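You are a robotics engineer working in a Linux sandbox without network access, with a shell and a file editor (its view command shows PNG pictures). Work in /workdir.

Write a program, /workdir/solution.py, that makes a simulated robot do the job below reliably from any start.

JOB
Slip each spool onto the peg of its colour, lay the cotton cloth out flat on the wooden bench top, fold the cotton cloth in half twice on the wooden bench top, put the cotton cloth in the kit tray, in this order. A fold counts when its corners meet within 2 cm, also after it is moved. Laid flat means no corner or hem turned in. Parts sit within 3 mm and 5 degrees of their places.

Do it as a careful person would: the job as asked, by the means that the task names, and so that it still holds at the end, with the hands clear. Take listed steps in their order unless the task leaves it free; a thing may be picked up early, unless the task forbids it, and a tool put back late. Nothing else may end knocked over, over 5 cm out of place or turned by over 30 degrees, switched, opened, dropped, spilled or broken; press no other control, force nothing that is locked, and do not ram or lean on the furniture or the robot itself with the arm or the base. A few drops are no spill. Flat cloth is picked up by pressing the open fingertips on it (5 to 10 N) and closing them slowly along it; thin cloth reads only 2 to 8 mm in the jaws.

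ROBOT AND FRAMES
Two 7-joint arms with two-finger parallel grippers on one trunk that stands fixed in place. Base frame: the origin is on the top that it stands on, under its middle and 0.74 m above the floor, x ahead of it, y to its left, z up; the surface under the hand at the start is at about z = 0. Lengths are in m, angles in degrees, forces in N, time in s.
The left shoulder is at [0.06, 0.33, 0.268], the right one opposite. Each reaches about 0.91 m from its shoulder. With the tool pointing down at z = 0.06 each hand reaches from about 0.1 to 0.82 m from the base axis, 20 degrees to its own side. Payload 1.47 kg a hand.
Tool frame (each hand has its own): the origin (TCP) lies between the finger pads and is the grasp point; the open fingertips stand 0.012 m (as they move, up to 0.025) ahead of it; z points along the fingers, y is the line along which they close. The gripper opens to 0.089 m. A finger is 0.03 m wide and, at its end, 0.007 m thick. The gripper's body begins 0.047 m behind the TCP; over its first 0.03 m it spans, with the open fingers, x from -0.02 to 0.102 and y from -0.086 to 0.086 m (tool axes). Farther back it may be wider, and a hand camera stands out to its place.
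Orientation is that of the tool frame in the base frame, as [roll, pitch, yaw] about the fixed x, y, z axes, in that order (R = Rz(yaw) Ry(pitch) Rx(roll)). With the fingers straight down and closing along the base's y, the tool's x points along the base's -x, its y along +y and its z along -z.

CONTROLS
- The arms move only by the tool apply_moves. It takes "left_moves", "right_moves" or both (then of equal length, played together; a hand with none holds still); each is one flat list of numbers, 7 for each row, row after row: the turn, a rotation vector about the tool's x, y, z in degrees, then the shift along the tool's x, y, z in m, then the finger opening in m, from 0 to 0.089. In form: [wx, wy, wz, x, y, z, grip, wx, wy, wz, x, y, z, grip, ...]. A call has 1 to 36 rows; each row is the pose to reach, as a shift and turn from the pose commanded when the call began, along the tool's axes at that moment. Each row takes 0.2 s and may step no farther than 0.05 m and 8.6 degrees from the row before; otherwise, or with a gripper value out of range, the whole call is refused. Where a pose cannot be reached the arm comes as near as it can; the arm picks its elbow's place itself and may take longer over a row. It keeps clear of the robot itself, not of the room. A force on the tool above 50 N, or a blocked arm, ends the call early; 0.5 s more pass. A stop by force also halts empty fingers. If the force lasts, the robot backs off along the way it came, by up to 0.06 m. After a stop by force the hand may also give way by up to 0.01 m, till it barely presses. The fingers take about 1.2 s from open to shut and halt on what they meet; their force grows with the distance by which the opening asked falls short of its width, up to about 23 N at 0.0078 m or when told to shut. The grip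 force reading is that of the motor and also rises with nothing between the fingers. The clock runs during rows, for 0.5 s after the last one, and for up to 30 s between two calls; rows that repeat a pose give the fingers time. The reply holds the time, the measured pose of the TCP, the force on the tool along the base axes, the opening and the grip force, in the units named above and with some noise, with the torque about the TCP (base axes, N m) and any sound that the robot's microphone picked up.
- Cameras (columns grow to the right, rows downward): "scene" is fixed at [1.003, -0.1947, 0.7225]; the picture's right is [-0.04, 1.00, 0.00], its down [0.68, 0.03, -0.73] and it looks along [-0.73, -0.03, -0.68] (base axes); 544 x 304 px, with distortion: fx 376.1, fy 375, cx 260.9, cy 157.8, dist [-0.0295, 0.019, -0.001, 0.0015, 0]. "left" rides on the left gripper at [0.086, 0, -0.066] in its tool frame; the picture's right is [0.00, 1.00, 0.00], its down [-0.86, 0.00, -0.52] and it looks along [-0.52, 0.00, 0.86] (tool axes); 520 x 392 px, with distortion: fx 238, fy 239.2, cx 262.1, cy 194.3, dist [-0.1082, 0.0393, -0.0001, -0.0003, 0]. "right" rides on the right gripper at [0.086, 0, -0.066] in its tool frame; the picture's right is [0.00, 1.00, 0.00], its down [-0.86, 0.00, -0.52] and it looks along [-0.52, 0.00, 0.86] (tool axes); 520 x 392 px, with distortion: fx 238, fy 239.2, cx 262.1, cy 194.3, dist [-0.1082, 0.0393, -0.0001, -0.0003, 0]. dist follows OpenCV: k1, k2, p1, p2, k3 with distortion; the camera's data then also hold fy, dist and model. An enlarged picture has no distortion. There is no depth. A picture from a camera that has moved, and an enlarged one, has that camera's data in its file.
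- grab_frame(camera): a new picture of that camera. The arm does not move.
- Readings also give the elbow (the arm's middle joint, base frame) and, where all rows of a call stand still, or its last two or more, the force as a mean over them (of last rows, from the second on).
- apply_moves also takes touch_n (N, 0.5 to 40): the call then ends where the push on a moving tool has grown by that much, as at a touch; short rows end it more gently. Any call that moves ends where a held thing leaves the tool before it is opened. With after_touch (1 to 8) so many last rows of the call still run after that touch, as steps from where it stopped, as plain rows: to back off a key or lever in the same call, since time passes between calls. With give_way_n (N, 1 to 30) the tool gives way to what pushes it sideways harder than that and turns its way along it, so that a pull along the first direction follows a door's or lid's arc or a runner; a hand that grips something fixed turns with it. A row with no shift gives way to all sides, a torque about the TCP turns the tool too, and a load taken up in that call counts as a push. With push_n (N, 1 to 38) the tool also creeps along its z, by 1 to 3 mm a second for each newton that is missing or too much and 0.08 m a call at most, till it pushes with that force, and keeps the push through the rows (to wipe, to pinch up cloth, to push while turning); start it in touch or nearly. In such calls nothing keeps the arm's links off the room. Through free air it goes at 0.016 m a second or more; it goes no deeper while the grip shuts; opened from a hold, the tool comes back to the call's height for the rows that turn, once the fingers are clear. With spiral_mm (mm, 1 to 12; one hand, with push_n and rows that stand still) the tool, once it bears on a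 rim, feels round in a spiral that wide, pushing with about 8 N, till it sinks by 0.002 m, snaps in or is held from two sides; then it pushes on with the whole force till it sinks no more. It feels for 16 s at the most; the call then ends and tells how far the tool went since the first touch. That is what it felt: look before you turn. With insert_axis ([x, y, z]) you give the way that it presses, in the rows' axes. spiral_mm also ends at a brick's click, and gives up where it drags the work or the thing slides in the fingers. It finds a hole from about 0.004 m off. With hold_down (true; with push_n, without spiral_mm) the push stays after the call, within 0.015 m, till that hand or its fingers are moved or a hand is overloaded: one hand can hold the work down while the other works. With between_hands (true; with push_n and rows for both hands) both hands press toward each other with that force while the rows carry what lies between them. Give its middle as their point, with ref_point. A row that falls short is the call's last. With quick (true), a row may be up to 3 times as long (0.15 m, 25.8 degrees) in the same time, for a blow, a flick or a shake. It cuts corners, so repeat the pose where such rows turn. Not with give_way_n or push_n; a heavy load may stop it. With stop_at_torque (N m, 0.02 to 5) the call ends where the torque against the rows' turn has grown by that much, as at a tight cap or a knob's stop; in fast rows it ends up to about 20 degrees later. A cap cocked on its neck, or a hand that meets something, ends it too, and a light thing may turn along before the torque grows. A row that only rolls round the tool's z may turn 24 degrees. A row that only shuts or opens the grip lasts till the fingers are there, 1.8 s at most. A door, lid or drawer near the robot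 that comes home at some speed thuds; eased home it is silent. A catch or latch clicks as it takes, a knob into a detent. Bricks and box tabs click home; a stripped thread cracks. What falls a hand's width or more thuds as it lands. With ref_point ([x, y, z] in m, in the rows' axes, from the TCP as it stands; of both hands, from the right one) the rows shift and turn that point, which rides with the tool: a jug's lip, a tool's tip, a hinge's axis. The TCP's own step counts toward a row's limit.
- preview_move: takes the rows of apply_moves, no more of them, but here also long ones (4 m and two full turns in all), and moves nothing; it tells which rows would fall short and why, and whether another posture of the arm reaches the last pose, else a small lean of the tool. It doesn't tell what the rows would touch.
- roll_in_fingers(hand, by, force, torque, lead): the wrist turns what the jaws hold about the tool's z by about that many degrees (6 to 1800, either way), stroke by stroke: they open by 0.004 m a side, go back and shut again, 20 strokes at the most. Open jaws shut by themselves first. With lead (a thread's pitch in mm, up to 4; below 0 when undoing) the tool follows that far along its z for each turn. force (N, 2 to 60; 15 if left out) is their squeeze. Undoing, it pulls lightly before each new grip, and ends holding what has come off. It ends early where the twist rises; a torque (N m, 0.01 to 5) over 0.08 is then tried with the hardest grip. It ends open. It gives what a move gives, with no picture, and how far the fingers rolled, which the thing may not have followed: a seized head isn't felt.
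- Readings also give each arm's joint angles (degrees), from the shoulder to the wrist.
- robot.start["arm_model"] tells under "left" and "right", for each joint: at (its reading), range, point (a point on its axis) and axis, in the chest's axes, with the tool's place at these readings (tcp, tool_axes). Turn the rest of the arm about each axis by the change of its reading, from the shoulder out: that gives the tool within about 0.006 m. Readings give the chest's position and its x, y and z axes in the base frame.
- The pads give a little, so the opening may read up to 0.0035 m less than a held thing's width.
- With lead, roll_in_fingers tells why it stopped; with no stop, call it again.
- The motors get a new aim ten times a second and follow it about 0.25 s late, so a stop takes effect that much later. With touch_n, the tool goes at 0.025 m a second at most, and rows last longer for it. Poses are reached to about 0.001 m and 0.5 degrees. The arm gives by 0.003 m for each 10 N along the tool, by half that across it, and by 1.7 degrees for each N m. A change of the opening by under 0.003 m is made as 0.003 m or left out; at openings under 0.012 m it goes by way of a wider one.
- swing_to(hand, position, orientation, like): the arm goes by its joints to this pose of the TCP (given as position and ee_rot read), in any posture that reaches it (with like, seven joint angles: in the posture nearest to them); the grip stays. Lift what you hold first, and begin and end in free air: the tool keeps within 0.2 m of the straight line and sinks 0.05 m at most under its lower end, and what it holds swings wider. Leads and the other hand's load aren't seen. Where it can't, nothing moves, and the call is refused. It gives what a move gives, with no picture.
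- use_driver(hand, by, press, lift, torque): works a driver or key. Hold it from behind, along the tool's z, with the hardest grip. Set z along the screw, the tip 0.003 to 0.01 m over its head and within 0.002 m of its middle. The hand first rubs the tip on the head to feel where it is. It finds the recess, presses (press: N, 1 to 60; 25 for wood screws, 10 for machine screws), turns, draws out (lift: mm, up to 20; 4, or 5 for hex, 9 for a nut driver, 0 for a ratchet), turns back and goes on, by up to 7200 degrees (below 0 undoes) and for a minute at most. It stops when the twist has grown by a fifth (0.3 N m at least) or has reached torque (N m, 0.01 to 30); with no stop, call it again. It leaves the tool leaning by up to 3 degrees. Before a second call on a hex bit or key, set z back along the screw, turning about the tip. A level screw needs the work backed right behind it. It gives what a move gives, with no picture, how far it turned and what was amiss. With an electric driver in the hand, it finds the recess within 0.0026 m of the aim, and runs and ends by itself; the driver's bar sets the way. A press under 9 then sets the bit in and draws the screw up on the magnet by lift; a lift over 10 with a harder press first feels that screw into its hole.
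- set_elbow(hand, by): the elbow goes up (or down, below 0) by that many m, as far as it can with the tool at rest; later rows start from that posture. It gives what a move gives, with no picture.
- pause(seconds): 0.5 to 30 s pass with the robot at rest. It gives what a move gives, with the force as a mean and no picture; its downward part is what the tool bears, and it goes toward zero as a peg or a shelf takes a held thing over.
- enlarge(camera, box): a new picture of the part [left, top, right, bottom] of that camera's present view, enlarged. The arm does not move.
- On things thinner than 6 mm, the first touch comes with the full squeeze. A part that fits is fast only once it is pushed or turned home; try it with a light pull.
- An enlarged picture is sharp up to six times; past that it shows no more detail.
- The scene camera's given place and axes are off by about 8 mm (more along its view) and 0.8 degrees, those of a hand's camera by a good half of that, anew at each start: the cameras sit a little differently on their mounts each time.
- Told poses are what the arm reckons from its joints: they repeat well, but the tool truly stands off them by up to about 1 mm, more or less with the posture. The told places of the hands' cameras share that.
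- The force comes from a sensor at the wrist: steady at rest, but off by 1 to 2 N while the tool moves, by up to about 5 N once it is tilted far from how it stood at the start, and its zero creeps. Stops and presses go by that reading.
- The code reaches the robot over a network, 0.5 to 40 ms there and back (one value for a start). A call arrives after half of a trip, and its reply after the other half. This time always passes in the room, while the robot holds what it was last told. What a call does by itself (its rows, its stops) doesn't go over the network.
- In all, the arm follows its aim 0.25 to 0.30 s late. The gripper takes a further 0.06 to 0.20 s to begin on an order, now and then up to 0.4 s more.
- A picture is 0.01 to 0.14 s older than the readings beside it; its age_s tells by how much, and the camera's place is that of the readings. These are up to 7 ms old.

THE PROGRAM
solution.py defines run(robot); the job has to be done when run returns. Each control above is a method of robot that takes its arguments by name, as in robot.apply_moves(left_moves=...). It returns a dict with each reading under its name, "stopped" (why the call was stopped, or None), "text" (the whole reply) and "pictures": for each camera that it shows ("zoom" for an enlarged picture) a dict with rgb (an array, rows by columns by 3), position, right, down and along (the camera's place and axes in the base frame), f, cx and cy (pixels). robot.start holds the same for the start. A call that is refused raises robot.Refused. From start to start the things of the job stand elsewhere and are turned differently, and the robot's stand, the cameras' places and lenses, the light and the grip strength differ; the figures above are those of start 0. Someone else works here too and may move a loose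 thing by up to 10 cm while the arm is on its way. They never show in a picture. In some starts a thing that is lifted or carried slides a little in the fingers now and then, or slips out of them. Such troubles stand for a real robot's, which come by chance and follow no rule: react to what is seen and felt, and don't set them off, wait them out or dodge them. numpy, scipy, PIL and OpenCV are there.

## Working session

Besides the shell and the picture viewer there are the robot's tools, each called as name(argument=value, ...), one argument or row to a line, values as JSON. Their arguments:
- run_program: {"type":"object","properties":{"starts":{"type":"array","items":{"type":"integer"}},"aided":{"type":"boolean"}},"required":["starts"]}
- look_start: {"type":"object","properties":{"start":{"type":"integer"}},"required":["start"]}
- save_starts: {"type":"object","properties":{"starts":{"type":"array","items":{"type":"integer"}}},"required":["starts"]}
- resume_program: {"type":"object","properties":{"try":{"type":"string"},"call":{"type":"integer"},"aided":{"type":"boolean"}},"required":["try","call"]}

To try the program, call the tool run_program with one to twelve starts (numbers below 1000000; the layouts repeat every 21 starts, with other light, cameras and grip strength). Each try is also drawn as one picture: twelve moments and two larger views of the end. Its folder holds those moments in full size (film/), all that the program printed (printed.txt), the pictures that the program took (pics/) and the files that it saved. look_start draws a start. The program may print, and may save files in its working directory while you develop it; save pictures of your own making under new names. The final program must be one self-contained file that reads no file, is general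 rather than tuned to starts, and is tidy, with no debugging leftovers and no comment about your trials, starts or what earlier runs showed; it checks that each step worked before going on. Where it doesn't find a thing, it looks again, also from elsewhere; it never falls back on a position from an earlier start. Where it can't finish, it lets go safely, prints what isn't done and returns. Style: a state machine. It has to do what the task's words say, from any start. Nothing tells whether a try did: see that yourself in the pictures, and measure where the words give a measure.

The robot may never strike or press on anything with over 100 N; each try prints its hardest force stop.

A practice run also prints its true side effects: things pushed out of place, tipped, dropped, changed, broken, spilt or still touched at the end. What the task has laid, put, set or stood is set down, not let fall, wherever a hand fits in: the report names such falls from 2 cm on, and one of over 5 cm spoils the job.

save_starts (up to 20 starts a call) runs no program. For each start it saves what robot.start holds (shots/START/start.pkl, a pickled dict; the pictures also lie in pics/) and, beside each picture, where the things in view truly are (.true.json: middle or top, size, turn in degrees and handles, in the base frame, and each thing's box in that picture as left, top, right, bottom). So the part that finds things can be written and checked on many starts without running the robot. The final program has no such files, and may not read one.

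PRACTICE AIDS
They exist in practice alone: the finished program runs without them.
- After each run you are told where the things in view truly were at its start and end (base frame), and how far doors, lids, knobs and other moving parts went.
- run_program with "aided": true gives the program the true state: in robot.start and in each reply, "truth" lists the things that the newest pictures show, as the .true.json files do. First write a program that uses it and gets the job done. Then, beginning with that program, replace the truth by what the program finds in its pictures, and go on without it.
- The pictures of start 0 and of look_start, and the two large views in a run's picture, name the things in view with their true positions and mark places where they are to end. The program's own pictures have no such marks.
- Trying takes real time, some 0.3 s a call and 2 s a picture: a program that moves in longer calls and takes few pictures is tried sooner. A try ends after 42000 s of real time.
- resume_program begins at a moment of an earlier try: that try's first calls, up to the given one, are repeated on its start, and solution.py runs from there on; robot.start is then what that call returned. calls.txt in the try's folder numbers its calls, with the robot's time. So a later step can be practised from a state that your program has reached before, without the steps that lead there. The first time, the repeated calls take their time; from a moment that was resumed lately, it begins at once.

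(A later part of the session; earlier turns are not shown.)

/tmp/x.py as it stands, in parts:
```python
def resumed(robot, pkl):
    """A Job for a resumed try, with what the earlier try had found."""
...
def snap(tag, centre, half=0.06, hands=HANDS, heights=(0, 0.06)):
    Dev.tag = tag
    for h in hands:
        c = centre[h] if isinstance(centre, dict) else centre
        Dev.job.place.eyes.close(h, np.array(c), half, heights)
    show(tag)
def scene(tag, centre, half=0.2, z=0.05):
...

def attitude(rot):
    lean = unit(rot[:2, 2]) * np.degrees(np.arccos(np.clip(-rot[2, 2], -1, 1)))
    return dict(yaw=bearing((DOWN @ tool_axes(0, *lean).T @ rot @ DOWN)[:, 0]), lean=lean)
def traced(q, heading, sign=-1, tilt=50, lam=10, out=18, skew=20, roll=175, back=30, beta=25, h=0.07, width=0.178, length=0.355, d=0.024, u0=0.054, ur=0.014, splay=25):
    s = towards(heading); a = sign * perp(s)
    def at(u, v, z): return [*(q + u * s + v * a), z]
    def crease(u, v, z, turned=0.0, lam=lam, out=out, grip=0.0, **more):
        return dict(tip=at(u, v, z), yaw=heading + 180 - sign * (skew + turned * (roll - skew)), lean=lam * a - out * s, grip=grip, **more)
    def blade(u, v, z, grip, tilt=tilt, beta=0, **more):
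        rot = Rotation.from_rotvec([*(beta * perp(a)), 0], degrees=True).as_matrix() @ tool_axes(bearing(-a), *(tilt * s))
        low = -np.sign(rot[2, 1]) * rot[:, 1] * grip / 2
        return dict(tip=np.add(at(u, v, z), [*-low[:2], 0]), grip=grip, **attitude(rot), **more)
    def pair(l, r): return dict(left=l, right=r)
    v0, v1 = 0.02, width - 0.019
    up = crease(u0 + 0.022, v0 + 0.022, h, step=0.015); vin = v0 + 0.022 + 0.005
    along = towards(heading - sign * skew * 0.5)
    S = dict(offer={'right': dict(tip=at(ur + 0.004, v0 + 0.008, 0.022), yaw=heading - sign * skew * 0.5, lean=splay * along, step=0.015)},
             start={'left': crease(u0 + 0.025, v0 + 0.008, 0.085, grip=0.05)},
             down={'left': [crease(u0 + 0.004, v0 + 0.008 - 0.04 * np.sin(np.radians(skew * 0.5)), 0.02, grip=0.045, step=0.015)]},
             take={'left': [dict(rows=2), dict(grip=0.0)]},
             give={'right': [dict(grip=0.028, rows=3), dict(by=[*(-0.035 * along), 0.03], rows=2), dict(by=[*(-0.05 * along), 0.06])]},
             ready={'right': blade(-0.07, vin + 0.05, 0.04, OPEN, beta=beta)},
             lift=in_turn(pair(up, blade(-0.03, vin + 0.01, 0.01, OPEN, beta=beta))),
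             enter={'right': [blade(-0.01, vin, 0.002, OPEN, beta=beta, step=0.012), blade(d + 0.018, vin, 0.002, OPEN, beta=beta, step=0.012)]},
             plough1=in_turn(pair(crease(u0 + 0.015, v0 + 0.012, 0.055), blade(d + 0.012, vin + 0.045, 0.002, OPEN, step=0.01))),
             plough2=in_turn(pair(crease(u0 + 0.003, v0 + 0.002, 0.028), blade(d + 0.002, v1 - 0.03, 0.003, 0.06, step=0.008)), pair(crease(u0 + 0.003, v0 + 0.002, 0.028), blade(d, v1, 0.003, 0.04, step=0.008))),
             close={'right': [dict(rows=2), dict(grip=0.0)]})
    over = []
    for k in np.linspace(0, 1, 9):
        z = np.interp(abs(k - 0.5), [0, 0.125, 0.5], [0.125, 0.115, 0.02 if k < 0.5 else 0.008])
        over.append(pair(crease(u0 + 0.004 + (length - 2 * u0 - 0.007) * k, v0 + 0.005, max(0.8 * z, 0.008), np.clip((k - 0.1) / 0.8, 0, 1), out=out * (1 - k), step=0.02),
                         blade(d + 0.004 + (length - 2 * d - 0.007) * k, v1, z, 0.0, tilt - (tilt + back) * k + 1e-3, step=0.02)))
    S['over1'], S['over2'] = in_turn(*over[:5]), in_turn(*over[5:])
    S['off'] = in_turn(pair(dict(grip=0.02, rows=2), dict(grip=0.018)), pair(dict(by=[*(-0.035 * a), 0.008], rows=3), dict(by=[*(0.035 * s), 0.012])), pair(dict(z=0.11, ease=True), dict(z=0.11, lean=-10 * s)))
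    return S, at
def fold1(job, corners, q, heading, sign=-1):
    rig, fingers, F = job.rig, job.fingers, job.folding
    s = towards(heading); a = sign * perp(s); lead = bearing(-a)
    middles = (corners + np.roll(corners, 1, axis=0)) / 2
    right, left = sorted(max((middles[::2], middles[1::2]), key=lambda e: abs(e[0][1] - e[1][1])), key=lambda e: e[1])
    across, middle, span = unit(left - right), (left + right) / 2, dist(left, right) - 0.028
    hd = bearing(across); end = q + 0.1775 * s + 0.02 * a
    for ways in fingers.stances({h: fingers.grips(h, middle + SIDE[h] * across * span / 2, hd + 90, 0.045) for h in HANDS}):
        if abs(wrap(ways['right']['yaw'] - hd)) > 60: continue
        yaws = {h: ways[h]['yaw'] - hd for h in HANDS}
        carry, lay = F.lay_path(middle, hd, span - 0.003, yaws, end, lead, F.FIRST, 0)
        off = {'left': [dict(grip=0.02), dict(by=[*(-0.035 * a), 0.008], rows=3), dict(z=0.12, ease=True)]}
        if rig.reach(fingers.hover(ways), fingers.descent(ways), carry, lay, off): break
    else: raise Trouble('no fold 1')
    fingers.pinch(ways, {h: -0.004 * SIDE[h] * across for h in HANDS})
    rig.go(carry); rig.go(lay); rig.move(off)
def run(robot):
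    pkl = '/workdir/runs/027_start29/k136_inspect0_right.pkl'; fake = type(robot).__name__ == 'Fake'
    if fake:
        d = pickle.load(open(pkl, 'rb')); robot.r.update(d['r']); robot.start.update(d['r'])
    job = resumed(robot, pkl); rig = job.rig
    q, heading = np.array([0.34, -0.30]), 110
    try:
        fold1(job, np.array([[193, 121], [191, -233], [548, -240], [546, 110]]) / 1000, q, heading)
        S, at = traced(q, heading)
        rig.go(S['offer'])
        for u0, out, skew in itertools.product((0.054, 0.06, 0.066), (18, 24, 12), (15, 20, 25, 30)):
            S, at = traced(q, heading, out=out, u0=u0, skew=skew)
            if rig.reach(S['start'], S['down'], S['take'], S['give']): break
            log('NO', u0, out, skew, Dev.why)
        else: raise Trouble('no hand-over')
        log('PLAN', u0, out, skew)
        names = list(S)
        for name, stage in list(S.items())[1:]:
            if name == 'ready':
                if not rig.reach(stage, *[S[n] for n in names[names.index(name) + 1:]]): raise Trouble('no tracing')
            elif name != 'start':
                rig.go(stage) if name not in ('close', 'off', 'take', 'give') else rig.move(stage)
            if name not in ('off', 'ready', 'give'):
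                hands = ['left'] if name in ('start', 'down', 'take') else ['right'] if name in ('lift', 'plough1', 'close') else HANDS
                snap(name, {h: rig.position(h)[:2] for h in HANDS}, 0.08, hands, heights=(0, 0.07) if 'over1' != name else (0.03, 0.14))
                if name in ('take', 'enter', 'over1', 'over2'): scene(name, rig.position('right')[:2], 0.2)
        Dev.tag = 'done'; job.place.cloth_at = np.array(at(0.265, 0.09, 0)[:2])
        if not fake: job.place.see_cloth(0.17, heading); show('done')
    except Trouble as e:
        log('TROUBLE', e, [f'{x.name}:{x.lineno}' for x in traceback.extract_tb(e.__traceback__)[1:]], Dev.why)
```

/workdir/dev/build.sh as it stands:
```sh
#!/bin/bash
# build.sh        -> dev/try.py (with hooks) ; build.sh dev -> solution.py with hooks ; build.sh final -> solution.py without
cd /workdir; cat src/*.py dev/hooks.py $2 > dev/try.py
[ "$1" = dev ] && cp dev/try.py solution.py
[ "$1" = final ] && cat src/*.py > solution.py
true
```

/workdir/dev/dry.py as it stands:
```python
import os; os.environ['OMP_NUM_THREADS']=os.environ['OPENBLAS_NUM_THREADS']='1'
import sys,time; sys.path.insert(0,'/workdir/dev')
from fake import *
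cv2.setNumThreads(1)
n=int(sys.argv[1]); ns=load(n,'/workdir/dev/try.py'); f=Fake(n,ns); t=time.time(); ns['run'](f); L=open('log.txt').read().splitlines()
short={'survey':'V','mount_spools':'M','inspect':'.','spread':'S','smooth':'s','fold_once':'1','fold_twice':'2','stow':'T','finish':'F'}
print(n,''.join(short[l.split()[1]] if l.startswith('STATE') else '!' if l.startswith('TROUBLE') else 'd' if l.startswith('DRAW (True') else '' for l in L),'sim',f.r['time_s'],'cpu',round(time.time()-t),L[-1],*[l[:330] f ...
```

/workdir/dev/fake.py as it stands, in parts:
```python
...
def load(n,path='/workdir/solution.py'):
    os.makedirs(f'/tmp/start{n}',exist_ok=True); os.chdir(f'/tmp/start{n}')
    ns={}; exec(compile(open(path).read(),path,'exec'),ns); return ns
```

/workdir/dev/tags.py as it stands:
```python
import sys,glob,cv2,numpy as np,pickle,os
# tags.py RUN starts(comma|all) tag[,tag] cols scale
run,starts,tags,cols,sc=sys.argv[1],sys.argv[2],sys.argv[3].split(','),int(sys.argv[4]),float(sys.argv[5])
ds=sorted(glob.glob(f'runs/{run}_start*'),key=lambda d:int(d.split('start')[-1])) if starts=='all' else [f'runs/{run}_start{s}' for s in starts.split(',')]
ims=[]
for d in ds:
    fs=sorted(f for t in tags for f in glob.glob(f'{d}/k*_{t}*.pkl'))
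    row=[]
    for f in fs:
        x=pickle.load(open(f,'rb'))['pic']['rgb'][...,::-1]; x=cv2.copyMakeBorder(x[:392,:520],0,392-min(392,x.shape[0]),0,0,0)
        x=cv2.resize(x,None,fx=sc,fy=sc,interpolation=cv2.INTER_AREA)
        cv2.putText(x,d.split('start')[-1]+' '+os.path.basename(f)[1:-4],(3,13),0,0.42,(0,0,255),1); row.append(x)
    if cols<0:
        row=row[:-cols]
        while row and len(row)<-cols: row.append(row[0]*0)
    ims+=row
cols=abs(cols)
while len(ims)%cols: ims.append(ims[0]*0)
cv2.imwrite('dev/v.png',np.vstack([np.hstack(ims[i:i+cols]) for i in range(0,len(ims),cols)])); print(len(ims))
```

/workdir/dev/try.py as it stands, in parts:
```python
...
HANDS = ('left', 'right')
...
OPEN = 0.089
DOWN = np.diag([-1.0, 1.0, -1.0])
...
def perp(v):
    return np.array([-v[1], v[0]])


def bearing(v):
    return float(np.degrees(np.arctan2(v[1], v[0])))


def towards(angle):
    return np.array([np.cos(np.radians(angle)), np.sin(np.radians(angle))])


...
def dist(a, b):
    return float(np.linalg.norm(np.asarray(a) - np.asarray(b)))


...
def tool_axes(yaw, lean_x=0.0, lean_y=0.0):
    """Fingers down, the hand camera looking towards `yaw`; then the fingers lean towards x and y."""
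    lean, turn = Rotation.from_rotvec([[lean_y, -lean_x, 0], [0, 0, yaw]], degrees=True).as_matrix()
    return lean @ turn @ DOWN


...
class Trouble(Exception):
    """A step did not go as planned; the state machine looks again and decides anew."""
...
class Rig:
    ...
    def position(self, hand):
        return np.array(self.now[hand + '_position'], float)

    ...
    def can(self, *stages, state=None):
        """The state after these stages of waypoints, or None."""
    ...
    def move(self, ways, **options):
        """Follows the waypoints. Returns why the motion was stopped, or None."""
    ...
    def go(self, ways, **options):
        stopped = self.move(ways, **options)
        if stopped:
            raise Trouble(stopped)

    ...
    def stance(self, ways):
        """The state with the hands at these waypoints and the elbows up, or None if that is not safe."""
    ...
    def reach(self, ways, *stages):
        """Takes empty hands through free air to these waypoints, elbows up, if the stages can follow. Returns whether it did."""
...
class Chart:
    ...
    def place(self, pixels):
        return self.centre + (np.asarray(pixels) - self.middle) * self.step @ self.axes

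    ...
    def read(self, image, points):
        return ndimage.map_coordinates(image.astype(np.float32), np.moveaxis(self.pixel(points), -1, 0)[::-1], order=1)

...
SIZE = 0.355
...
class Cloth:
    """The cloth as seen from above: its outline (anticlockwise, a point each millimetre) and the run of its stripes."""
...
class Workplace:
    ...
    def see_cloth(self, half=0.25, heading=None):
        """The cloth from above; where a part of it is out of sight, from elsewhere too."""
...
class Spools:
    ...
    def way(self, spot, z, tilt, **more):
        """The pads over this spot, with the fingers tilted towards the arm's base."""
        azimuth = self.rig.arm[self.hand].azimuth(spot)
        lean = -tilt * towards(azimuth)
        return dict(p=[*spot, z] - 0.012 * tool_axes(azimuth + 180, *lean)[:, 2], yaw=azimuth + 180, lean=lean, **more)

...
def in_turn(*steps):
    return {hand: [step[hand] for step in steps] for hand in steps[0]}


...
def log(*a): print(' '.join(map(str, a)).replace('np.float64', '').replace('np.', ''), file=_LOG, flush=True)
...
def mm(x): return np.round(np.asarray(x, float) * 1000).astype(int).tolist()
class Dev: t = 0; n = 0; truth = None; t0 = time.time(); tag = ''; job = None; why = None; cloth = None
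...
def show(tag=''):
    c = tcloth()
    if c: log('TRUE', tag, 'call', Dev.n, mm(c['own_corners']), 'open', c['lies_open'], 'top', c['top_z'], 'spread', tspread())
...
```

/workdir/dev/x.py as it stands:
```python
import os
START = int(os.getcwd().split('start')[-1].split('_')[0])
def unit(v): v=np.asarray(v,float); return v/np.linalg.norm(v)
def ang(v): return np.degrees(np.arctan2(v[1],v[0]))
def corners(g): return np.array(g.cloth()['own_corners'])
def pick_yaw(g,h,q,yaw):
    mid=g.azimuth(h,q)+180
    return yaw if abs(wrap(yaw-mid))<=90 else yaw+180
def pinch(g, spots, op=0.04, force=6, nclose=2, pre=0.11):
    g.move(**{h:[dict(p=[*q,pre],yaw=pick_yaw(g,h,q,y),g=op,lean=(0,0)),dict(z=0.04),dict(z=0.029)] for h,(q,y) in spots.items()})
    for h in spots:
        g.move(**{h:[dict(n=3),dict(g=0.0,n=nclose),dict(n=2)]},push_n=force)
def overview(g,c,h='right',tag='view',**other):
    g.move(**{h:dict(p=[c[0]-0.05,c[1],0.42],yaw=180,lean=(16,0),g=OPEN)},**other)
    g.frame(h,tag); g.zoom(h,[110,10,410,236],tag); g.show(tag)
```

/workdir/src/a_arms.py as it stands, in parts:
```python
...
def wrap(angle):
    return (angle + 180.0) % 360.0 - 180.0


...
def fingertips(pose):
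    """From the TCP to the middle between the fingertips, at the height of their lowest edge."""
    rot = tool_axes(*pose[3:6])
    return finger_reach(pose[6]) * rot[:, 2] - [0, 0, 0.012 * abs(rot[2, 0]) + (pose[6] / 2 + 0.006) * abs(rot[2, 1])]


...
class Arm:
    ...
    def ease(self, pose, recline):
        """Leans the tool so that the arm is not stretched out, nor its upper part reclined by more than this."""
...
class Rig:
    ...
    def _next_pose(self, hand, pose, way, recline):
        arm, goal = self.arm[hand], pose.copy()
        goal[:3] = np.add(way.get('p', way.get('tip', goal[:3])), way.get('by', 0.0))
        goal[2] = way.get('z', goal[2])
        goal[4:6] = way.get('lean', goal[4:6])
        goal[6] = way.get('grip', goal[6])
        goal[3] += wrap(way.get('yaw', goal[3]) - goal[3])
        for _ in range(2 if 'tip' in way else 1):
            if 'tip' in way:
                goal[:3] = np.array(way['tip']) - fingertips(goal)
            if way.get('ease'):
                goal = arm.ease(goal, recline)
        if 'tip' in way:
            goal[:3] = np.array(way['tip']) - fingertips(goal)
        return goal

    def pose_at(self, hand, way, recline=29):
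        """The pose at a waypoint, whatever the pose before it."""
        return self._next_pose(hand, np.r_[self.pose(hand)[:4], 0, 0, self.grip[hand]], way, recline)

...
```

```bash
cd /workdir; python3 - <<'EOF'
s=open('dev/e23.py').read()
head='''

def attitude(rot):
    lean = unit(rot[:2, 2]) * np.degrees(np.arccos(np.clip(-rot[2, 2], -1, 1)))
    return dict(yaw=bearing((DOWN @ tool_axes(0, *lean).T @ rot @ DOWN)[:, 0]), lean=lean)
class Strip:
    WIDTH, OWN, NEXT, DEEP, SIDE = 0.178, 0.006, 0.046, 0.022, 0.026
    def __init__(self, end, heading, lam=28, out=16, skew=8, splay=26, rlam=14):
        self.end, self.heading, self.s = np.array(end), heading, towards(heading); self.a = -perp(self.s)
        self.lam, self.out, self.skew, self.splay, self.rlam = lam, out, skew, splay, rlam
        self.corner = self.at(0, self.WIDTH - 0.015); self.far = (self.at(SIZE, 0), self.at(SIZE, self.WIDTH))
    def at(self, u, v): return self.end + u * self.s + v * self.a
    def hinge(self, spot, z, turned=0.0, leaning=1.0, grip=0.0, **more):
        spin = Rotation.from_rotvec([0, 0, self.heading + 180 + self.skew + turned * (178 - self.skew)], degrees=True)
        lean = Rotation.from_rotvec([*(-leaning * self.lam * perp(self.a)), 0], degrees=True) * Rotation.from_rotvec([*(leaning * self.out * perp(self.s)), 0], degrees=True)
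        return dict(tip=[*spot, z], grip=grip, **attitude((lean * spin).as_matrix() @ DOWN), **more)
    def blade(self, spot, z, grip, tilt=50, beta=0, **more):
        rot = Rotation.from_rotvec([*(beta * perp(self.a)), 0], degrees=True).as_matrix() @ tool_axes(bearing(-self.a), *(tilt * self.s))
        low = -np.sign(rot[2, 1]) * rot[:, 1] * grip / 2
        return dict(tip=[*(spot - low[:2]), z], grip=grip, **attitude(rot), **more)
    def handover(self):
        offer = {'right': dict(tip=[*self.at(self.OWN + 0.006, 0.03), 0.022], yaw=self.heading, lean=self.splay * self.s + self.rlam * self.a, step=0.015)}
        take = self.hinge(self.at(self.NEXT + 0.006, 0.034), 0.012, grip=0.04, step=0.015)
        back = -tool_axes(take['yaw'], *take['lean'])[:, 2]
        give = {'right': [dict(grip=0.028, rows=3), dict(by=[*(-0.035 * self.s), 0.025], rows=2), dict(by=[*(-0.04 * self.s), 0.06])]}
        return offer, {'left': dict(take, by=0.07 * back + [*(0.01 * self.s), 0])}, {'left': take}, {'left': [dict(rows=2), dict(grip=0.0)]}, give
    def ready(self):
        return {'right': self.blade(self.at(-0.06, 0.075), 0.03, OPEN, beta=25)}, {'left': self.hinge(self.at(self.NEXT + 0.02, 0.04), 0.068, step=0.015)}
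    def trace(self):
        root = self.at(0.02, 0.04); e = unit(self.corner - root); entry = self.corner - 0.095 * e
        goal = self.corner - self.SIDE * self.a + self.DEEP * self.s
        enter = {'right': [self.blade(entry - 0.03 * self.s, 0.002, OPEN, beta=25, step=0.02), self.blade(entry + self.DEEP * self.s, 0.002, OPEN, beta=25, step=0.012)]}
        plough = dict(right=self.blade(goal, 0.003, 0.04, beta=18, step=0.007), left=self.hinge(self.at(self.NEXT + 0.014, 0.034), 0.055))
        return enter, plough, {'right': [dict(rows=2), dict(grip=0.0)]}
    def over(self, shares):
        left = self.at(self.NEXT + 0.008, 0.028), self.far[0] - (self.NEXT + 0.002) * self.s + 0.022 * self.a
        right = self.corner - self.SIDE * self.a + (self.DEEP + 0.012) * self.s, self.far[1] - (self.DEEP + 0.002) * self.s - self.SIDE * self.a
        ways = []
        for k in shares:
            z = np.interp(k, [0, 0.375, 0.5, 0.625, 1], [0.035, 0.115, 0.125, 0.115, 0.008])
            ways.append(dict(left=self.hinge(left[0] + k * (left[1] - left[0]), np.interp(k, [0, 0.4, 0.6, 1], [0.045, 0.1, 0.095, 0.008]), np.clip((k - 0.1) / 0.8, 0, 1), max(1 - 2 * k, 1e-4), step=0.02),
                             right=self.blade(right[0] + k * (right[1] - right[0]), z, 0.0, 50 - 80 * k + 1e-3, step=0.02)))
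        return in_turn(*ways)
    def off(self):
        return dict(left=[dict(grip=0.02, rows=2), dict(by=[*(-0.035 * self.a), 0.008], rows=3), dict(z=0.11, ease=True)],
                    right=[dict(grip=0.018), dict(by=[*(0.035 * self.s), 0.012]), dict(z=0.11, lean=-10 * self.s)])
    def rest(self):
        return (*self.trace(), self.over(np.linspace(0, 1, 9)), self.off())
def corner_near(view, place, half=0.09):
    if type(Dev.job.rig.robot).__name__ == 'Fake': return place
    c = min(Cloth(view, place, half).corners(), key=lambda c: dist(c.place, place) - 0.03 * c.clean)
    log('CORNER', mm(place), '->', mm(c.place), round(c.clean, 2), round(bearing(c.inward)), round(bearing(c.onward)))
    return c.place
'''
f1=s[s.index('def fold1'):s.index('def run')].replace('- 0.028','- 2 * Strip.OWN - 0.008').replace("middle, span = unit(left - right), (left + right) / 2,","middle, span = unit(left - right), (left + right) / 2 - 0.004 * unit(left - right),").replace("end = q + 0.1775 * s","end = q + 0.1735 * s")
run='''def run(robot):
    pkl = '/workdir/runs/027_start29/k136_inspect0_right.pkl'; fake = type(robot).__name__ == 'Fake'
    if fake:
        d = pickle.load(open(pkl, 'rb')); robot.r.update(d['r']); robot.start.update(d['r'])
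    job = resumed(robot, pkl); rig = job.rig; eyes = job.place.eyes
    q, heading = np.array([0.34, -0.30]), 110
    def pic(name, hands, heights=(0, 0.07)): snap(name, {h: rig.position(h)[:2] for h in HANDS}, 0.08, hands, heights=heights)
    try:
        fold1(job, np.array([[193, 121], [191, -233], [548, -240], [546, 110]]) / 1000, q, heading)
        for skew, out, splay in itertools.product((0, 8, 16), (16, 22), (26, 32)):
            S = Strip(q, heading, skew=skew, out=out, splay=splay); offer, start, *rest = S.handover(); st = rig.can(offer)
            if st and rig.can(*rest, state={**st, 'left': rig.stance(start)['left']} if rig.stance(start) else st): break
            log('NO', skew, out, splay, Dev.why)
        log('PLAN', skew, out, splay)
        rig.go(offer)
        if not rig.reach(start, *rest): raise Trouble('no hand-over')
        pic('start', ['left']); rig.go(rest[0]); pic('down', ['left']); rig.move(rest[1]); pic('take', ['left']); rig.move(rest[2])
        ready, lift = S.ready()
        if not rig.reach(ready, lift, *S.rest()): raise Trouble('no tracing')
        rig.go(lift); Dev.tag = 'lift'
        S.corner = corner_near(eyes.close('right', S.at(0.02, 0.13), 0.1), S.corner); show('lift')
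        enter, plough, close = S.trace()
        rig.go(enter); pic('enter', ['right']); rig.go(plough); pic('plough', HANDS); rig.move(close); pic('close', HANDS); scene('close', rig.position('right')[:2], 0.1)
        rig.go(S.over(np.linspace(0, 0.5, 5))); pic('over1', ['left'], (0.03, 0.14)); scene('over1', rig.position('right')[:2], 0.2, 0.1)
        view = eyes.close('right', S.at(SIZE - 0.03, 0.09), 0.13); show('far')
        S.far = [corner_near(view, p) for p in S.far]
        rig.go(S.over(np.linspace(0.625, 1, 4))); pic('over2', HANDS); scene('over2', rig.position('right')[:2], 0.15)
        rig.move(S.off())
        Dev.tag = 'done'; job.place.cloth_at = S.at(0.265, 0.09)
        if not fake: job.place.see_cloth(0.17, heading); show('done')
    except Trouble as e:
        log('TROUBLE', e, [f'{x.name}:{x.lineno}' for x in traceback.extract_tb(e.__traceback__)[1:]], Dev.why)
'''
open('dev/e24.py','w').write(head+f1+run)
EOF
cat dev/resume.py dev/e24.py > /tmp/x.py; dev/build.sh dev /tmp/x.py; python3 dev/dry.py 29; cut -c1-220 /tmp/start29/log.txt | grep -v TRUE | sed -n '11,60p'
```

```text
29 ! sim 267.9 cpu 2 TROUBLE no tracing [] ('gap', (-0.012), 'arms', (-0.012), [12, 11], 'wall', [(0.165), (0.165)], [[0.31, -0.16, 0.16], [0.42, -0.09, 0.18]]) TROUBLE no tracing [] ('gap', (-0.012), 'arms', (-0.012), [12, 11], 'wall', [(0.165), (0.165)], [[0.31, -0.16, 0.16], [0.42, -0.09, 0.18]])
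PINCH ({'left': ([370, 101], 90, [0.0, 0.0]), 'right': ([370, -230], 90, [0.0, 0.0])}, [(0.004, 22), (0.004, 22)])
  [9] t=251.2 l p=[0.464, 0.1048, 0.21] o=[110, 0, 0] F=[-0.2, 0.0, 0.0] w=0.004 gf=22 j=[32, 0, -2, 120, 0, 60, -41]  
  [9] t=251.2 r p=[0.5765, -0.2043, 0.21] o=[110, 0, 0] F=[-0.5, -0.3, 0.0] w=0.004 gf=22 j=[18, 13, -5, 104, 1, 63, 83]  
  [10] t=255.9 l p=[0.2432, 0.0245, 0.028] o=[110, 0, 0] F=[-0.2, 0.0, 0.0] w=0.004 gf=22 j=[45, 4, 14, 153, -2, 24, -9]  
  [10] t=255.9 r p=[0.3557, -0.2847, 0.028] o=[110, 0, 0] F=[-0.5, -0.3, 0.0] w=0.004 gf=22 j=[16, -6, -7, 164, -2, 22, 80]  
  [11] t=257.6 l p=[0.2103, 0.0125, 0.12] o=[110, 0, 0] F=[-0.2, 0.0, 0.0] w=0.02 gf=0 j=[48, -13, 17, 150, 6, 43, -10]  
NO 0 16 26 ('IK', 'left', [0.32, -0.195, 0.06], [0.44, -0.09, -0.89], [59.0, 25.0, 9.0, 116.0, -46.0, 33.0, 167.0])
NO 0 16 32 ('IK', 'left', [0.32, -0.195, 0.06], [0.44, -0.09, -0.89], [59.0, 25.0, 9.0, 116.0, -46.0, 33.0, 167.0])
NO 0 22 26 ('IK', 'left', [0.308, -0.173, 0.066], [0.41, -0.16, -0.9], [55.0, 20.0, 12.0, 124.0, -49.0, 28.0, 154.0])
NO 0 22 32 ('IK', 'left', [0.308, -0.173, 0.066], [0.41, -0.16, -0.9], [55.0, 20.0, 12.0, 124.0, -49.0, 28.0, 154.0])
PLAN 8 16 26
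  [12] t=258.9 r p=[0.3623, -0.2904, 0.0499] o=[110, 4, 29] F=[-0.5, -0.3, 0.0] w=0.004 gf=22 j=[23, -7, -30, 161, 49, 35, 20]  
  [13] t=259.6 l p=[0.2103, 0.0125, 0.16] o=[110, 0, 0] F=[-0.2, 0.0, 0.0] w=0.02 gf=0 j=[48, -18, 16, 147, 6, 51, -10]  
  [14] t=263.1 l swing p=[0.3416, -0.237, 0.16] o=[-66, 31, -6] F=[-0.2, 0.0, 0.0] w=0.02 gf=0 j=[70, 26, 0, 101, -41, 44, -148]  
  [15] t=264.2 l p=[0.3416, -0.237, 0.0474] o=[-66, 31, -6] F=[-0.2, 0.0, 0.0] w=0.04 gf=0 j=[72, 37, -4, 102, -49, 33, -136]  
  [17] t=264.9 l p=[0.3416, -0.237, 0.0474] o=[-66, 31, -6] F=[-0.2, 0.0, 0.0] w=0.04 gf=0 j=[72, 37, -4, 102, -49, 33, -136]  
  [19] t=266.0 l p=[0.3416, -0.237, 0.0474] o=[-66, 31, -6] F=[-0.2, 0.0, 0.0] w=0.004 gf=22 j=[72, 37, -4, 102, -49, 33, -136]  
  [21] t=267.9 r p=[0.388, -0.3609, 0.1349] o=[110, 4, 29] F=[-0.5, -0.3, 0.0] w=0.028 gf=0 j=[12, -17, -34, 151, 25, 52, 33]  
TROUBLE no tracing [] ('gap', (-0.012), 'arms', (-0.012), [12, 11], 'wall', [(0.165), (0.165)], [[0.31, -0.16, 0.16], [0.42, -0.09, 0.18]])
```

```bash
cd /workdir; python3 - <<'EOF'
s=open('src/a_arms.py').read()
old=s[s.index("        goal[:3] = np.add(way.get('p', way.get('tip', goal[:3])), way.get('by', 0.0))"):s.index("    def pose_at")]
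new='''        aim = np.add(way.get('p', way.get('tip', goal[:3])), way.get('by', 0.0))
        aim[2] = way.get('z', aim[2])
        goal[4:6] = way.get('lean', goal[4:6])
        goal[6] = way.get('grip', goal[6])
        goal[3] += wrap(way.get('yaw', goal[3]) - goal[3])
        for _ in range(2 if way.get('ease') else 0):
            goal[:3] = aim - ('tip' in way) * fingertips(goal)
            goal = arm.ease(goal, recline)
        goal[:3] = aim - ('tip' in way) * fingertips(goal)
        return goal

'''
open('src/a_arms.py','w').write(s.replace(old,new))
s=open('dev/e24.py').read()
s=s.replace("if not rig.reach(ready, lift, *S.rest()): raise Trouble('no tracing')","if not rig.reach(ready, lift, *S.rest()):\n            st = rig.stance(ready); log('ready', bool(st))\n            for k, g in enumerate((lift, *S.rest())):\n                st = rig.can(g, state=st); log(k, Dev.why if not st else {h: st[h][1].round().tolist() for h in HANDS})\n                if not st: break\n            raise Trouble('no tracing')")
open('dev/e24.py','w').write(s)
EOF
cat dev/resume.py dev/e24.py > /tmp/x.py; dev/build.sh dev /tmp/x.py; python3 dev/dry.py 29; cut -c1-220 /tmp/start29/log.txt | grep -v TRUE | sed -n '21,60p'
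```

```text
29 ! sim 268.5 cpu 2 TROUBLE no tracing [] ('gap', (-0.012), 'arms', (-0.012), [12, 11], 'wall', [(0.165), (0.165)], [[0.31, -0.16, 0.16], [0.42, -0.09, 0.18]]) TROUBLE no tracing [] ('gap', (-0.012), 'arms', (-0.012), [12, 11], 'wall', [(0.165), (0.165)], [[0.31, -0.16, 0.16], [0.42, -0.09, 0.18]])
  [15] t=264.0 l p=[0.3019, -0.2202, 0.1071] o=[-74, 31, -6] F=[-0.2, 0.0, 0.0] w=0.04 gf=0 j=[74, 26, -2, 109, -47, 39, -145]  
  [17] t=265.5 l p=[0.3416, -0.237, 0.0477] o=[-74, 31, -6] F=[-0.2, 0.0, 0.0] w=0.04 gf=0 j=[72, 37, -4, 102, -49, 33, -144]  
  [19] t=266.6 l p=[0.3416, -0.237, 0.0477] o=[-74, 31, -6] F=[-0.2, 0.0, 0.0] w=0.004 gf=22 j=[72, 37, -4, 102, -49, 33, -144]  
  [21] t=268.5 r p=[0.388, -0.3609, 0.1349] o=[110, 4, 29] F=[-0.5, -0.3, 0.0] w=0.028 gf=0 j=[12, -17, -34, 151, 25, 52, 33]  
ready True
0 {'left': [71.0, 29.0, -3.0, 106.0, -47.0, 36.0, -148.0], 'right': [-14.0, 31.0, 0.0, 109.0, 29.0, 88.0, -36.0]}
1 {'left': [71.0, 29.0, -3.0, 106.0, -47.0, 36.0, -148.0], 'right': [-8.0, 27.0, 5.0, 122.0, 36.0, 77.0, -35.0]}
2 {'left': [72.0, 32.0, -3.0, 104.0, -47.0, 35.0, -147.0], 'right': [-10.0, 35.0, 5.0, 110.0, 36.0, 77.0, -39.0]}
3 {'left': [72.0, 32.0, -3.0, 104.0, -47.0, 35.0, -147.0], 'right': [-10.0, 35.0, 5.0, 110.0, 36.0, 77.0, -39.0]}
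4 ('gap', (-0.012), 'arms', (-0.012), [12, 11], 'wall', [(0.165), (0.165)], [[0.31, -0.16, 0.16], [0.42, -0.09, 0.18]])
TROUBLE no tracing [] ('gap', (-0.012), 'arms', (-0.012), [12, 11], 'wall', [(0.165), (0.165)], [[0.31, -0.16, 0.16], [0.42, -0.09, 0.18]])
```

```bash
cd /workdir; python3 - <<'EOF'
s=open('dev/e24.py').read()
s=s.replace("rot = Rotation.from_rotvec([*(beta * perp(self.a)), 0], degrees=True).as_matrix() @ tool_axes(bearing(-self.a), *(tilt * self.s))",
"rot = (Rotation.from_rotvec([*(beta * self.s), 0], degrees=True) * Rotation.from_rotvec([*(tilt * self.a), 0], degrees=True)).as_matrix() @ tool_axes(bearing(-self.a), *(-14 * self.a))")
s=s.replace("beta=25","beta=18").replace("0.04, beta=18, step=0.007","0.04, beta=12, step=0.007")
open('dev/e24.py','w').write(s)
EOF
cat dev/resume.py dev/e24.py > /tmp/x.py; dev/build.sh dev /tmp/x.py; python3 dev/dry.py 29; cut -c1-220 /tmp/start29/log.txt | grep -v TRUE | sed -n '17,60p'
```

```text
29 ! sim 268.5 cpu 2 TROUBLE no tracing [] ('gap', (-0.005), 'arms', (-0.005), [12, 10], 'wall', [(0.165), (0.165)], [[0.25, -0.01, 0.15], [0.35, 0.14, 0.14]]) TROUBLE no tracing [] ('gap', (-0.005), 'arms', (-0.005), [12, 10], 'wall', [(0.165), (0.165)], [[0.25, -0.01, 0.15], [0.35, 0.14, 0.14]])
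PLAN 0 16 26
  [12] t=258.9 r p=[0.3623, -0.2904, 0.0499] o=[110, 4, 29] F=[-0.5, -0.3, 0.0] w=0.004 gf=22 j=[23, -7, -30, 161, 49, 35, 20]  
  [13] t=259.6 l p=[0.2103, 0.0125, 0.16] o=[110, 0, 0] F=[-0.2, 0.0, 0.0] w=0.02 gf=0 j=[48, -18, 16, 147, 6, 51, -10]  
  [14] t=263.1 l swing p=[0.3019, -0.2202, 0.16] o=[-74, 31, -6] F=[-0.2, 0.0, 0.0] w=0.02 gf=0 j=[74, 21, 0, 108, -42, 44, -151]  
  [15] t=264.0 l p=[0.3019, -0.2202, 0.1071] o=[-74, 31, -6] F=[-0.2, 0.0, 0.0] w=0.04 gf=0 j=[74, 26, -2, 109, -47, 39, -145]  
  [17] t=265.5 l p=[0.3416, -0.237, 0.0477] o=[-74, 31, -6] F=[-0.2, 0.0, 0.0] w=0.04 gf=0 j=[72, 37, -4, 102, -49, 33, -144]  
  [19] t=266.6 l p=[0.3416, -0.237, 0.0477] o=[-74, 31, -6] F=[-0.2, 0.0, 0.0] w=0.004 gf=22 j=[72, 37, -4, 102, -49, 33, -144]  
  [21] t=268.5 r p=[0.388, -0.3609, 0.1349] o=[110, 4, 29] F=[-0.5, -0.3, 0.0] w=0.028 gf=0 j=[12, -17, -34, 151, 25, 52, 33]  
ready True
0 {'left': [71.0, 29.0, -3.0, 106.0, -47.0, 36.0, -148.0], 'right': [-12.0, 37.0, 0.0, 100.0, 24.0, 97.0, -40.0]}
1 {'left': [71.0, 29.0, -3.0, 106.0, -47.0, 36.0, -148.0], 'right': [-6.0, 33.0, 4.0, 114.0, 30.0, 85.0, -37.0]}
2 {'left': [72.0, 32.0, -3.0, 104.0, -47.0, 35.0, -147.0], 'right': [-8.0, 42.0, 4.0, 98.0, 30.0, 88.0, -39.0]}
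3 {'left': [72.0, 32.0, -3.0, 104.0, -47.0, 35.0, -147.0], 'right': [-8.0, 42.0, 4.0, 98.0, 30.0, 88.0, -39.0]}
4 {'left': [70.0, 7.0, -10.0, 146.0, 3.0, 26.0, -14.0], 'right': [49.0, 47.0, 13.0, 82.0, -22.0, 84.0, 53.0]}
5 ('gap', (-0.005), 'arms', (-0.005), [12, 10], 'wall', [(0.165), (0.165)], [[0.25, -0.01, 0.15], [0.35, 0.14, 0.14]])
TROUBLE no tracing [] ('gap', (-0.005), 'arms', (-0.005), [12, 10], 'wall', [(0.165), (0.165)], [[0.25, -0.01, 0.15], [0.35, 0.14, 0.14]])
```

```bash
cd /workdir; python3 - <<'EOF'
s=open('dev/e24.py').read()
s=s.replace("dict(by=[*(-0.035 * self.a), 0.008], rows=3), dict(z=0.11, ease=True)],\n                    right=[dict(grip=0.018), dict(by=[*(0.035 * self.s), 0.012]), dict(z=0.11, lean=-10 * self.s)])",
"dict(by=[*(-0.035 * self.a), 0.008], rows=3), dict(z=0.06), dict(z=0.11, ease=True)],\n                    right=[dict(grip=0.018), dict(by=[*(0.035 * self.s), 0.012]), dict(z=0.11, lean=-14 * self.a), dict(by=[*(0.03 * self.a - 0.04 * self.s), 0.05])])")
open('dev/e24.py','w').write(s)
EOF
cat dev/resume.py dev/e24.py > /tmp/x.py; dev/build.sh dev /tmp/x.py; python3 dev/dry.py 29; cut -c1-220 /tmp/start29/log.txt | grep -v TRUE | sed -n '23,60p'
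```

```text
29  sim 290.9 cpu 5   [41] t=290.9 r p=[0.401, 0.0818, 0.16] o=[-164, -13, -5] F=[-0.5, -0.3, 0.0] w=0.018 gf=0 j=[30, 27, 22, 93, -3, 74, 35]  
  [19] t=266.6 l p=[0.3416, -0.237, 0.0477] o=[-74, 31, -6] F=[-0.2, 0.0, 0.0] w=0.004 gf=22 j=[72, 37, -4, 102, -49, 33, -144]  
  [21] t=268.5 r p=[0.388, -0.3609, 0.1349] o=[110, 4, 29] F=[-0.5, -0.3, 0.0] w=0.028 gf=0 j=[12, -17, -34, 151, 25, 52, 33]  
  [22] t=269.2 r p=[0.388, -0.3609, 0.16] o=[110, 4, 29] F=[-0.5, -0.3, 0.0] w=0.028 gf=0 j=[11, -20, -33, 149, 22, 56, 37]  
  [23] t=272.7 r swing p=[0.4389, -0.3069, 0.16] o=[-162, -45, 38] F=[-0.5, -0.3, 0.0] w=0.028 gf=0 j=[-13, 29, 0, 99, 24, 106, -36]  
  [24] t=273.6 r p=[0.4389, -0.3069, 0.0784] o=[-162, -45, 38] F=[-0.5, -0.3, 0.0] w=0.089 gf=0 j=[-12, 37, 0, 100, 24, 97, -40]  
  [25] t=274.9 l p=[0.3423, -0.2217, 0.0945] o=[-74, 31, -6] F=[-0.2, 0.0, 0.0] w=0.004 gf=22 j=[71, 29, -3, 106, -47, 36, -148]  
  [27] t=277.0 r p=[0.4002, -0.2175, 0.0504] o=[-162, -45, 38] F=[-0.5, -0.3, 0.0] w=0.089 gf=0 j=[-6, 33, 4, 114, 30, 85, -37]  
  [29] t=279.7 l p=[0.3387, -0.2294, 0.0815] o=[-74, 31, -6] F=[-0.2, 0.0, 0.0] w=0.004 gf=22 j=[72, 32, -3, 104, -47, 35, -147]  
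  [29] t=279.7 r p=[0.4743, -0.2332, 0.0403] o=[-159, -40, 39] F=[-0.5, -0.3, 0.0] w=0.04 gf=0 j=[-8, 42, 4, 98, 30, 88, -39]  
  [32] t=280.8 r p=[0.4743, -0.2332, 0.0403] o=[-159, -40, 39] F=[-0.5, -0.3, 0.0] w=0.004 gf=22 j=[-8, 42, 4, 98, 30, 88, -39]  
  [35] t=284.7 l p=[0.3018, -0.1218, 0.122] o=[19, 0, 0] F=[-0.2, 0.0, 0.0] w=0.004 gf=22 j=[62, 15, -1, 116, 0, 49, -99]  
  [35] t=284.7 r p=[0.4203, -0.0809, 0.1523] o=[-159, -17, 4] F=[-0.5, -0.3, 0.0] w=0.004 gf=22 j=[16, 9, 13, 119, 11, 66, 3]  
  [38] t=288.2 l p=[0.2557, -0.004, 0.0325] o=[108, 0, 0] F=[-0.2, 0.0, 0.0] w=0.004 gf=22 j=[70, 7, -10, 146, 3, 26, -14]  
  [38] t=288.2 r p=[0.3711, 0.0762, 0.0341] o=[-164, -4, -33] F=[-0.5, -0.3, 0.0] w=0.004 gf=22 j=[49, 47, 13, 82, -21, 84, 53]  
  [41] t=290.9 l p=[0.2228, -0.016, 0.11] o=[108, 0, 0] F=[-0.2, 0.0, 0.0] w=0.02 gf=0 j=[73, -6, -8, 145, -1, 41, -6]  
  [41] t=290.9 r p=[0.401, 0.0818, 0.16] o=[-164, -13, -5] F=[-0.5, -0.3, 0.0] w=0.018 gf=0 j=[30, 27, 22, 93, -3, 74, 35]  
```

```bash
cd /workdir; sed -i 's/0.04, beta=12, step=0.007/0.04, beta=8, step=0.007/; s/beta=18/beta=12/g' dev/e24.py; grep -n "beta=" dev/e24.py | cut -c1-200; cat dev/resume.py dev/e24.py > /tmp/x.py; dev/build.sh dev /tmp/x.py; python3 dev/dry.py 29
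```

```text
17:    def blade(self, spot, z, grip, tilt=50, beta=0, **more):
28:        return {'right': self.blade(self.at(-0.06, 0.075), 0.03, OPEN, beta=12)}, {'left': self.hinge(self.at(self.NEXT + 0.02, 0.04), 0.068, step=0.015)}
32:        enter = {'right': [self.blade(entry - 0.03 * self.s, 0.002, OPEN, beta=12, step=0.02), self.blade(entry + self.DEEP * self.s, 0.002, OPEN, beta=12, step=0.012)]}
33:        plough = dict(right=self.blade(goal, 0.003, 0.04, beta=8, step=0.007), left=self.hinge(self.at(self.NEXT + 0.014, 0.034), 0.055))
29  sim 291.1 cpu 5   [41] t=291.1 r p=[0.401, 0.0818, 0.16] o=[-164, -13, -5] F=[-0.5, -0.3, 0.0] w=0.018 gf=0 j=[30, 27, 21, 93, -3, 74, 35]  
```

resume_program(
  try="027_start29",
  call=136,
  aided=true,
)

```text
start 29: the program ran to its end; ended at 312 s after 50 calls; force stops 0; side effects: none; picture: runs/031_start29/film.png
truly, at the start (base frame, m): twine spool middle [0.391, 0.236, 0.027], turned 159.0 degrees; twine spool middle [0.418, 0.333, 0.027], turned 159.0 degrees; twine spool middle [0.274, 0.293, 0.027], turned 159.0 degrees; twine spool middle [0.333, 0.377, 0.027], turned 159.0 degrees; cotton cloth middle [0.264, -0.358, 0.026], its own corners [[0.221, -0.457, 0.001], [0.3, -0.385, 0.001], [0.396, -0.385, 0.001], [0.187, -0.276, 0.001]], 27% lying open; wooden bench top top [0.217, 0.18, 0.0], turned 90.0 degrees; kit tray top [0.356, 0.313, 0.006], turned -22.0 degrees; kit tray middle [0.368, 0.342, 0.025], turned -22.0 degrees
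truly, at the end (base frame, m): twine spool middle [0.332, 0.492, 0.027], turned -155.0 degrees; twine spool middle [0.387, 0.469, 0.027], turned -179.0 degrees; twine spool middle [0.443, 0.448, 0.027], turned -176.0 degrees; twine spool middle [0.499, 0.425, 0.027], turned 162.0 degrees; cotton cloth middle [0.277, -0.008, 0.008], its own corners [[0.362, 0.069, 0.001], [0.352, 0.072, 0.005], [0.325, 0.063, 0.013], [0.365, 0.06, 0.001]], 24% lying open; wooden bench top top [0.217, 0.18, 0.0], turned 90.0 degrees; kit tray top [0.356, 0.312, 0.006], turned -22.0 degrees; kit tray middle [0.368, 0.341, 0.025], turned -22.0 degrees
```

```bash
cd /workdir; cat runs/031_start29/log.txt | cut -c1-200 | tail -n +10 | grep -v swing; python3 dev/tags.py 031 29 start,down,take,lift,enter,plough,close,over1,far,over2,done 5 0.8
```

```text
  [8] t=250.0 r p=[0.3692, -0.23, 0.036] o=[90, 0, 0] F=[-0.5, -0.2, -0.4] w=0.0022 gf=9.5 j=[17, -3, 1, 159, 0, 24, 108]  
PINCH ({'left': ([370, 101], 90, [0.0, 0.0]), 'right': ([370, -230], 90, [0.0, 0.0])}, [(0.0022, 5.6), (0.0022, 9.5)])
  [9] t=253.9 l p=[0.4655, 0.105, 0.2093] o=[110, 0, 0] F=[-0.4, 0.1, -0.1] w=0.0022 gf=5.1 j=[28, 0, 1, 120, 0, 60, -41]  
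  [9] t=253.9 r p=[0.5766, -0.2042, 0.2096] o=[110, 0, 0] F=[-0.6, 0.1, -0.1] w=0.0022 gf=9.6 j=[15, 13, -1, 104, 0, 63, 84]  
  [10] t=258.8 l p=[0.2421, 0.0232, 0.0287] o=[110, 0, 0] F=[-0.1, 0.1, 0.4] w=0.0022 gf=5.1 j=[41, 4, 18, 153, -3, 24, -8]  
  [10] t=258.8 r p=[0.3554, -0.2847, 0.0289] o=[110, 0, 0] F=[-0.1, 0.0, -0.1] w=0.0022 gf=9.3 j=[12, -6, -3, 164, 0, 22, 78]  
  [11] t=260.9 l p=[0.2097, 0.0113, 0.1204] o=[110, 0, 0] F=[-0.4, -0.2, 0.4] w=0.0204 gf=0.1 j=[45, -14, 21, 150, 7, 43, -11]  
PLAN 0 16 26
  [12] t=262.4 r p=[0.3619, -0.2904, 0.0495] o=[110, 4, 29] F=[-0.1, -0.3, -0.5] w=0.0022 gf=9.0 j=[18, -7, -25, 161, 50, 36, 19]  
  [13] t=263.3 l p=[0.2096, 0.0118, 0.1597] o=[110, 0, 0] F=[-0.4, 0.5, 0.0] w=0.0204 gf=0.0 j=[47, -19, 17, 147, 7, 51, -11]  
  [15] t=268.0 l p=[0.3026, -0.2195, 0.1068] o=[-74, 31, -7] F=[-0.1, 0.1, -0.5] w=0.0403 gf=0.0 j=[71, 26, 2, 109, -49, 39, -144]  
TRUE start call 16 [[382, 91, 1], [507, -239, 1], [512, -247, 1], [387, 83, 1]] open 0.48 top 0.054 spread [9, 362]
  [17] t=269.7 l p=[0.3417, -0.2369, 0.048] o=[-74, 31, -6] F=[-0.3, 0.4, -0.7] w=0.0403 gf=0.0 j=[70, 37, -2, 102, -51, 34, -143]  
TRUE down call 18 [[382, 91, 1], [507, -239, 1], [512, -247, 1], [387, 83, 1]] open 0.48 top 0.054 spread [9, 362]
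  [19] t=271.7 l p=[0.342, -0.2365, 0.0482] o=[-74, 31, -6] F=[1.5, 0.8, 0.2] w=0.0022 gf=27.7 j=[70, 37, -2, 102, -51, 34, -143]  
TRUE take call 20 [[383, 89, 1], [499, -248, 1], [504, -255, 1], [388, 81, 1]] open 0.48 top 0.053 spread [9, 365]
  [21] t=275.2 r p=[0.3887, -0.3596, 0.1351] o=[110, 4, 29] F=[-0.1, 0.1, -0.4] w=0.0285 gf=0.1 j=[10, -16, -32, 151, 26, 52, 33]  
  [22] t=276.1 r p=[0.3878, -0.3594, 0.1598] o=[110, 4, 29] F=[-0.1, -0.3, -0.3] w=0.0285 gf=0.1 j=[9, -20, -30, 149, 23, 56, 36]  
  [24] t=280.2 r p=[0.4353, -0.308, 0.0788] o=[-159, -41, 39] F=[0.7, -0.2, -0.6] w=0.0777 gf=0.1 j=[-13, 34, 0, 105, 25, 93, -45]  
  [25] t=281.6 l p=[0.342, -0.2212, 0.0945] o=[-74, 31, -6] F=[-0.1, 0.3, -1.0] w=0.0019 gf=27.9 j=[68, 30, 0, 106, -48, 37, -147]  
CORNER [493, -244] -> [476, -269] 0.75 -180 97
TRUE lift call 26 [[384, 85, 1], [471, -259, 1], [477, -267, 1], [389, 77, 1]] open 0.44 top 0.098 spread [10, 364]
  [27] t=283.9 r p=[0.3771, -0.2246, 0.0502] o=[-159, -40, 39] F=[0.6, -0.1, 0.2] w=0.0888 gf=0.0 j=[-8, 27, 4, 123, 31, 79, -44]  
TRUE enter call 28 [[384, 85, 1], [465, -260, 1], [474, -267, 2], [389, 77, 1]] open 0.43 top 0.098 spread [11, 363]
  [29] t=287.1 l p=[0.3389, -0.2298, 0.0807] o=[-74, 31, -6] F=[-0.2, 0.2, -0.7] w=0.0019 gf=27.8 j=[69, 32, 0, 104, -50, 36, -146]  
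  [29] t=287.1 r p=[0.4549, -0.2593, 0.0402] o=[-157, -38, 39] F=[0.6, -0.3, -0.1] w=0.04 gf=0.1 j=[-10, 38, 3, 105, 29, 85, -46]  
TRUE plough call 31 [[383, 84, 1], [484, -253, 7], [492, -260, 14], [389, 76, 1]] open 0.46 top 0.085 spread [13, 361]
  [32] t=289.2 r p=[0.4547, -0.2591, 0.0403] o=[-157, -38, 39] F=[0.4, -0.1, 0.0] w=0.0019 gf=28.3 j=[-11, 38, 4, 106, 29, 84, -46]  
TRUE close call 34 [[383, 84, 1], [478, -248, 18], [489, -249, 31], [389, 76, 1]] open 0.45 top 0.085 spread [17, 351]
TRUE close call 35 [[383, 84, 1], [478, -248, 18], [489, -249, 31], [389, 76, 1]] open 0.45 top 0.085 spread [17, 351]
  [36] t=293.4 l p=[0.3028, -0.1212, 0.1228] o=[19, 0, 0] F=[3.4, 1.0, 0.8] w=0.0019 gf=27.0 j=[60, 15, 2, 116, -1, 48, -98]  
  [36] t=293.4 r p=[0.4104, -0.0922, 0.1511] o=[-159, -17, 4] F=[-3.7, -1.1, -1.1] w=0.0019 gf=27.8 j=[14, 6, 15, 122, 11, 66, 2]  
TRUE over1 call 37 [[389, 61, 1], [438, -96, 132], [441, -91, 142], [392, 52, 1]] open 0.27 top 0.147 spread [12, 214]
TRUE over1 call 38 [[389, 61, 1], [438, -96, 132], [441, -91, 142], [392, 52, 1]] open 0.27 top 0.146 spread [12, 214]
TRUE far call 39 [[389, 61, 1], [438, -96, 132], [441, -91, 142], [392, 52, 1]] open 0.27 top 0.146 spread [12, 214]
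CORNER [219, 34] -> [219, 45] 0.87 5 -88
CORNER [386, 94] -> [392, 61] 0.85 -86 -171
  [40] t=297.3 l p=[0.2636, 0.0049, 0.0363] o=[108, 1, -1] F=[13.8, -1.0, 2.9] w=0.0059 gf=27.8 j=[63, 6, -5, 148, 0, 25, -14]  
  [40] t=297.3 r p=[0.3707, 0.0462, 0.0336] o=[-164, -4, -32] F=[-14.6, 0.9, -0.7] w=0.0019 gf=28.0 j=[45, 43, 15, 90, -23, 80, 53]  
TRUE over2 call 42 [[389, 61, 1], [406, 47, 22], [409, 47, 7], [392, 52, 1]] open 0.22 top 0.039 spread [15, 30]
TRUE over2 call 43 [[389, 61, 1], [406, 47, 22], [409, 47, 7], [392, 52, 1]] open 0.22 top 0.039 spread [15, 30]
  [44] t=302.3 l p=[0.2249, -0.0046, 0.1065] o=[107, 0, 0] F=[-0.6, 0.1, -0.1] w=0.02 gf=0.1 j=[65, -7, -1, 147, 0, 40, -8]  
  [44] t=302.3 r p=[0.4085, 0.0482, 0.1625] o=[-164, -13, -5] F=[-0.5, 0.2, -0.3] w=0.0185 gf=0.0 j=[26, 23, 22, 98, -3, 72, 33]  
  [45] t=303.3 l p=[0.2248, -0.0053, 0.1602] o=[107, 0, 0] F=[-0.4, 0.1, 0.2] w=0.02 gf=0.0 j=[64, -13, 0, 143, 0, 50, -8]  
  [49] t=311.7 l p=[0.4789, 0.3668, 0.2696] o=[-175, 0, 0] F=[-0.3, 0.1, 0.3] w=0.0888 gf=0.1 j=[-4, -11, -1, 121, 0, 70, 0]  
  [49] t=311.7 r p=[0.3042, -0.0311, 0.2892] o=[-160, 10, 4] F=[-0.5, -0.1, -0.2] w=0.0888 gf=0.0 j=[54, -25, 0, 134, -7, 63, 37]  
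TRUE done call 50 [[362, 69, 1], [352, 72, 5], [325, 63, 13], [365, 60, 1]] open 0.24 top 0.048 spread [11, 42]
20
```

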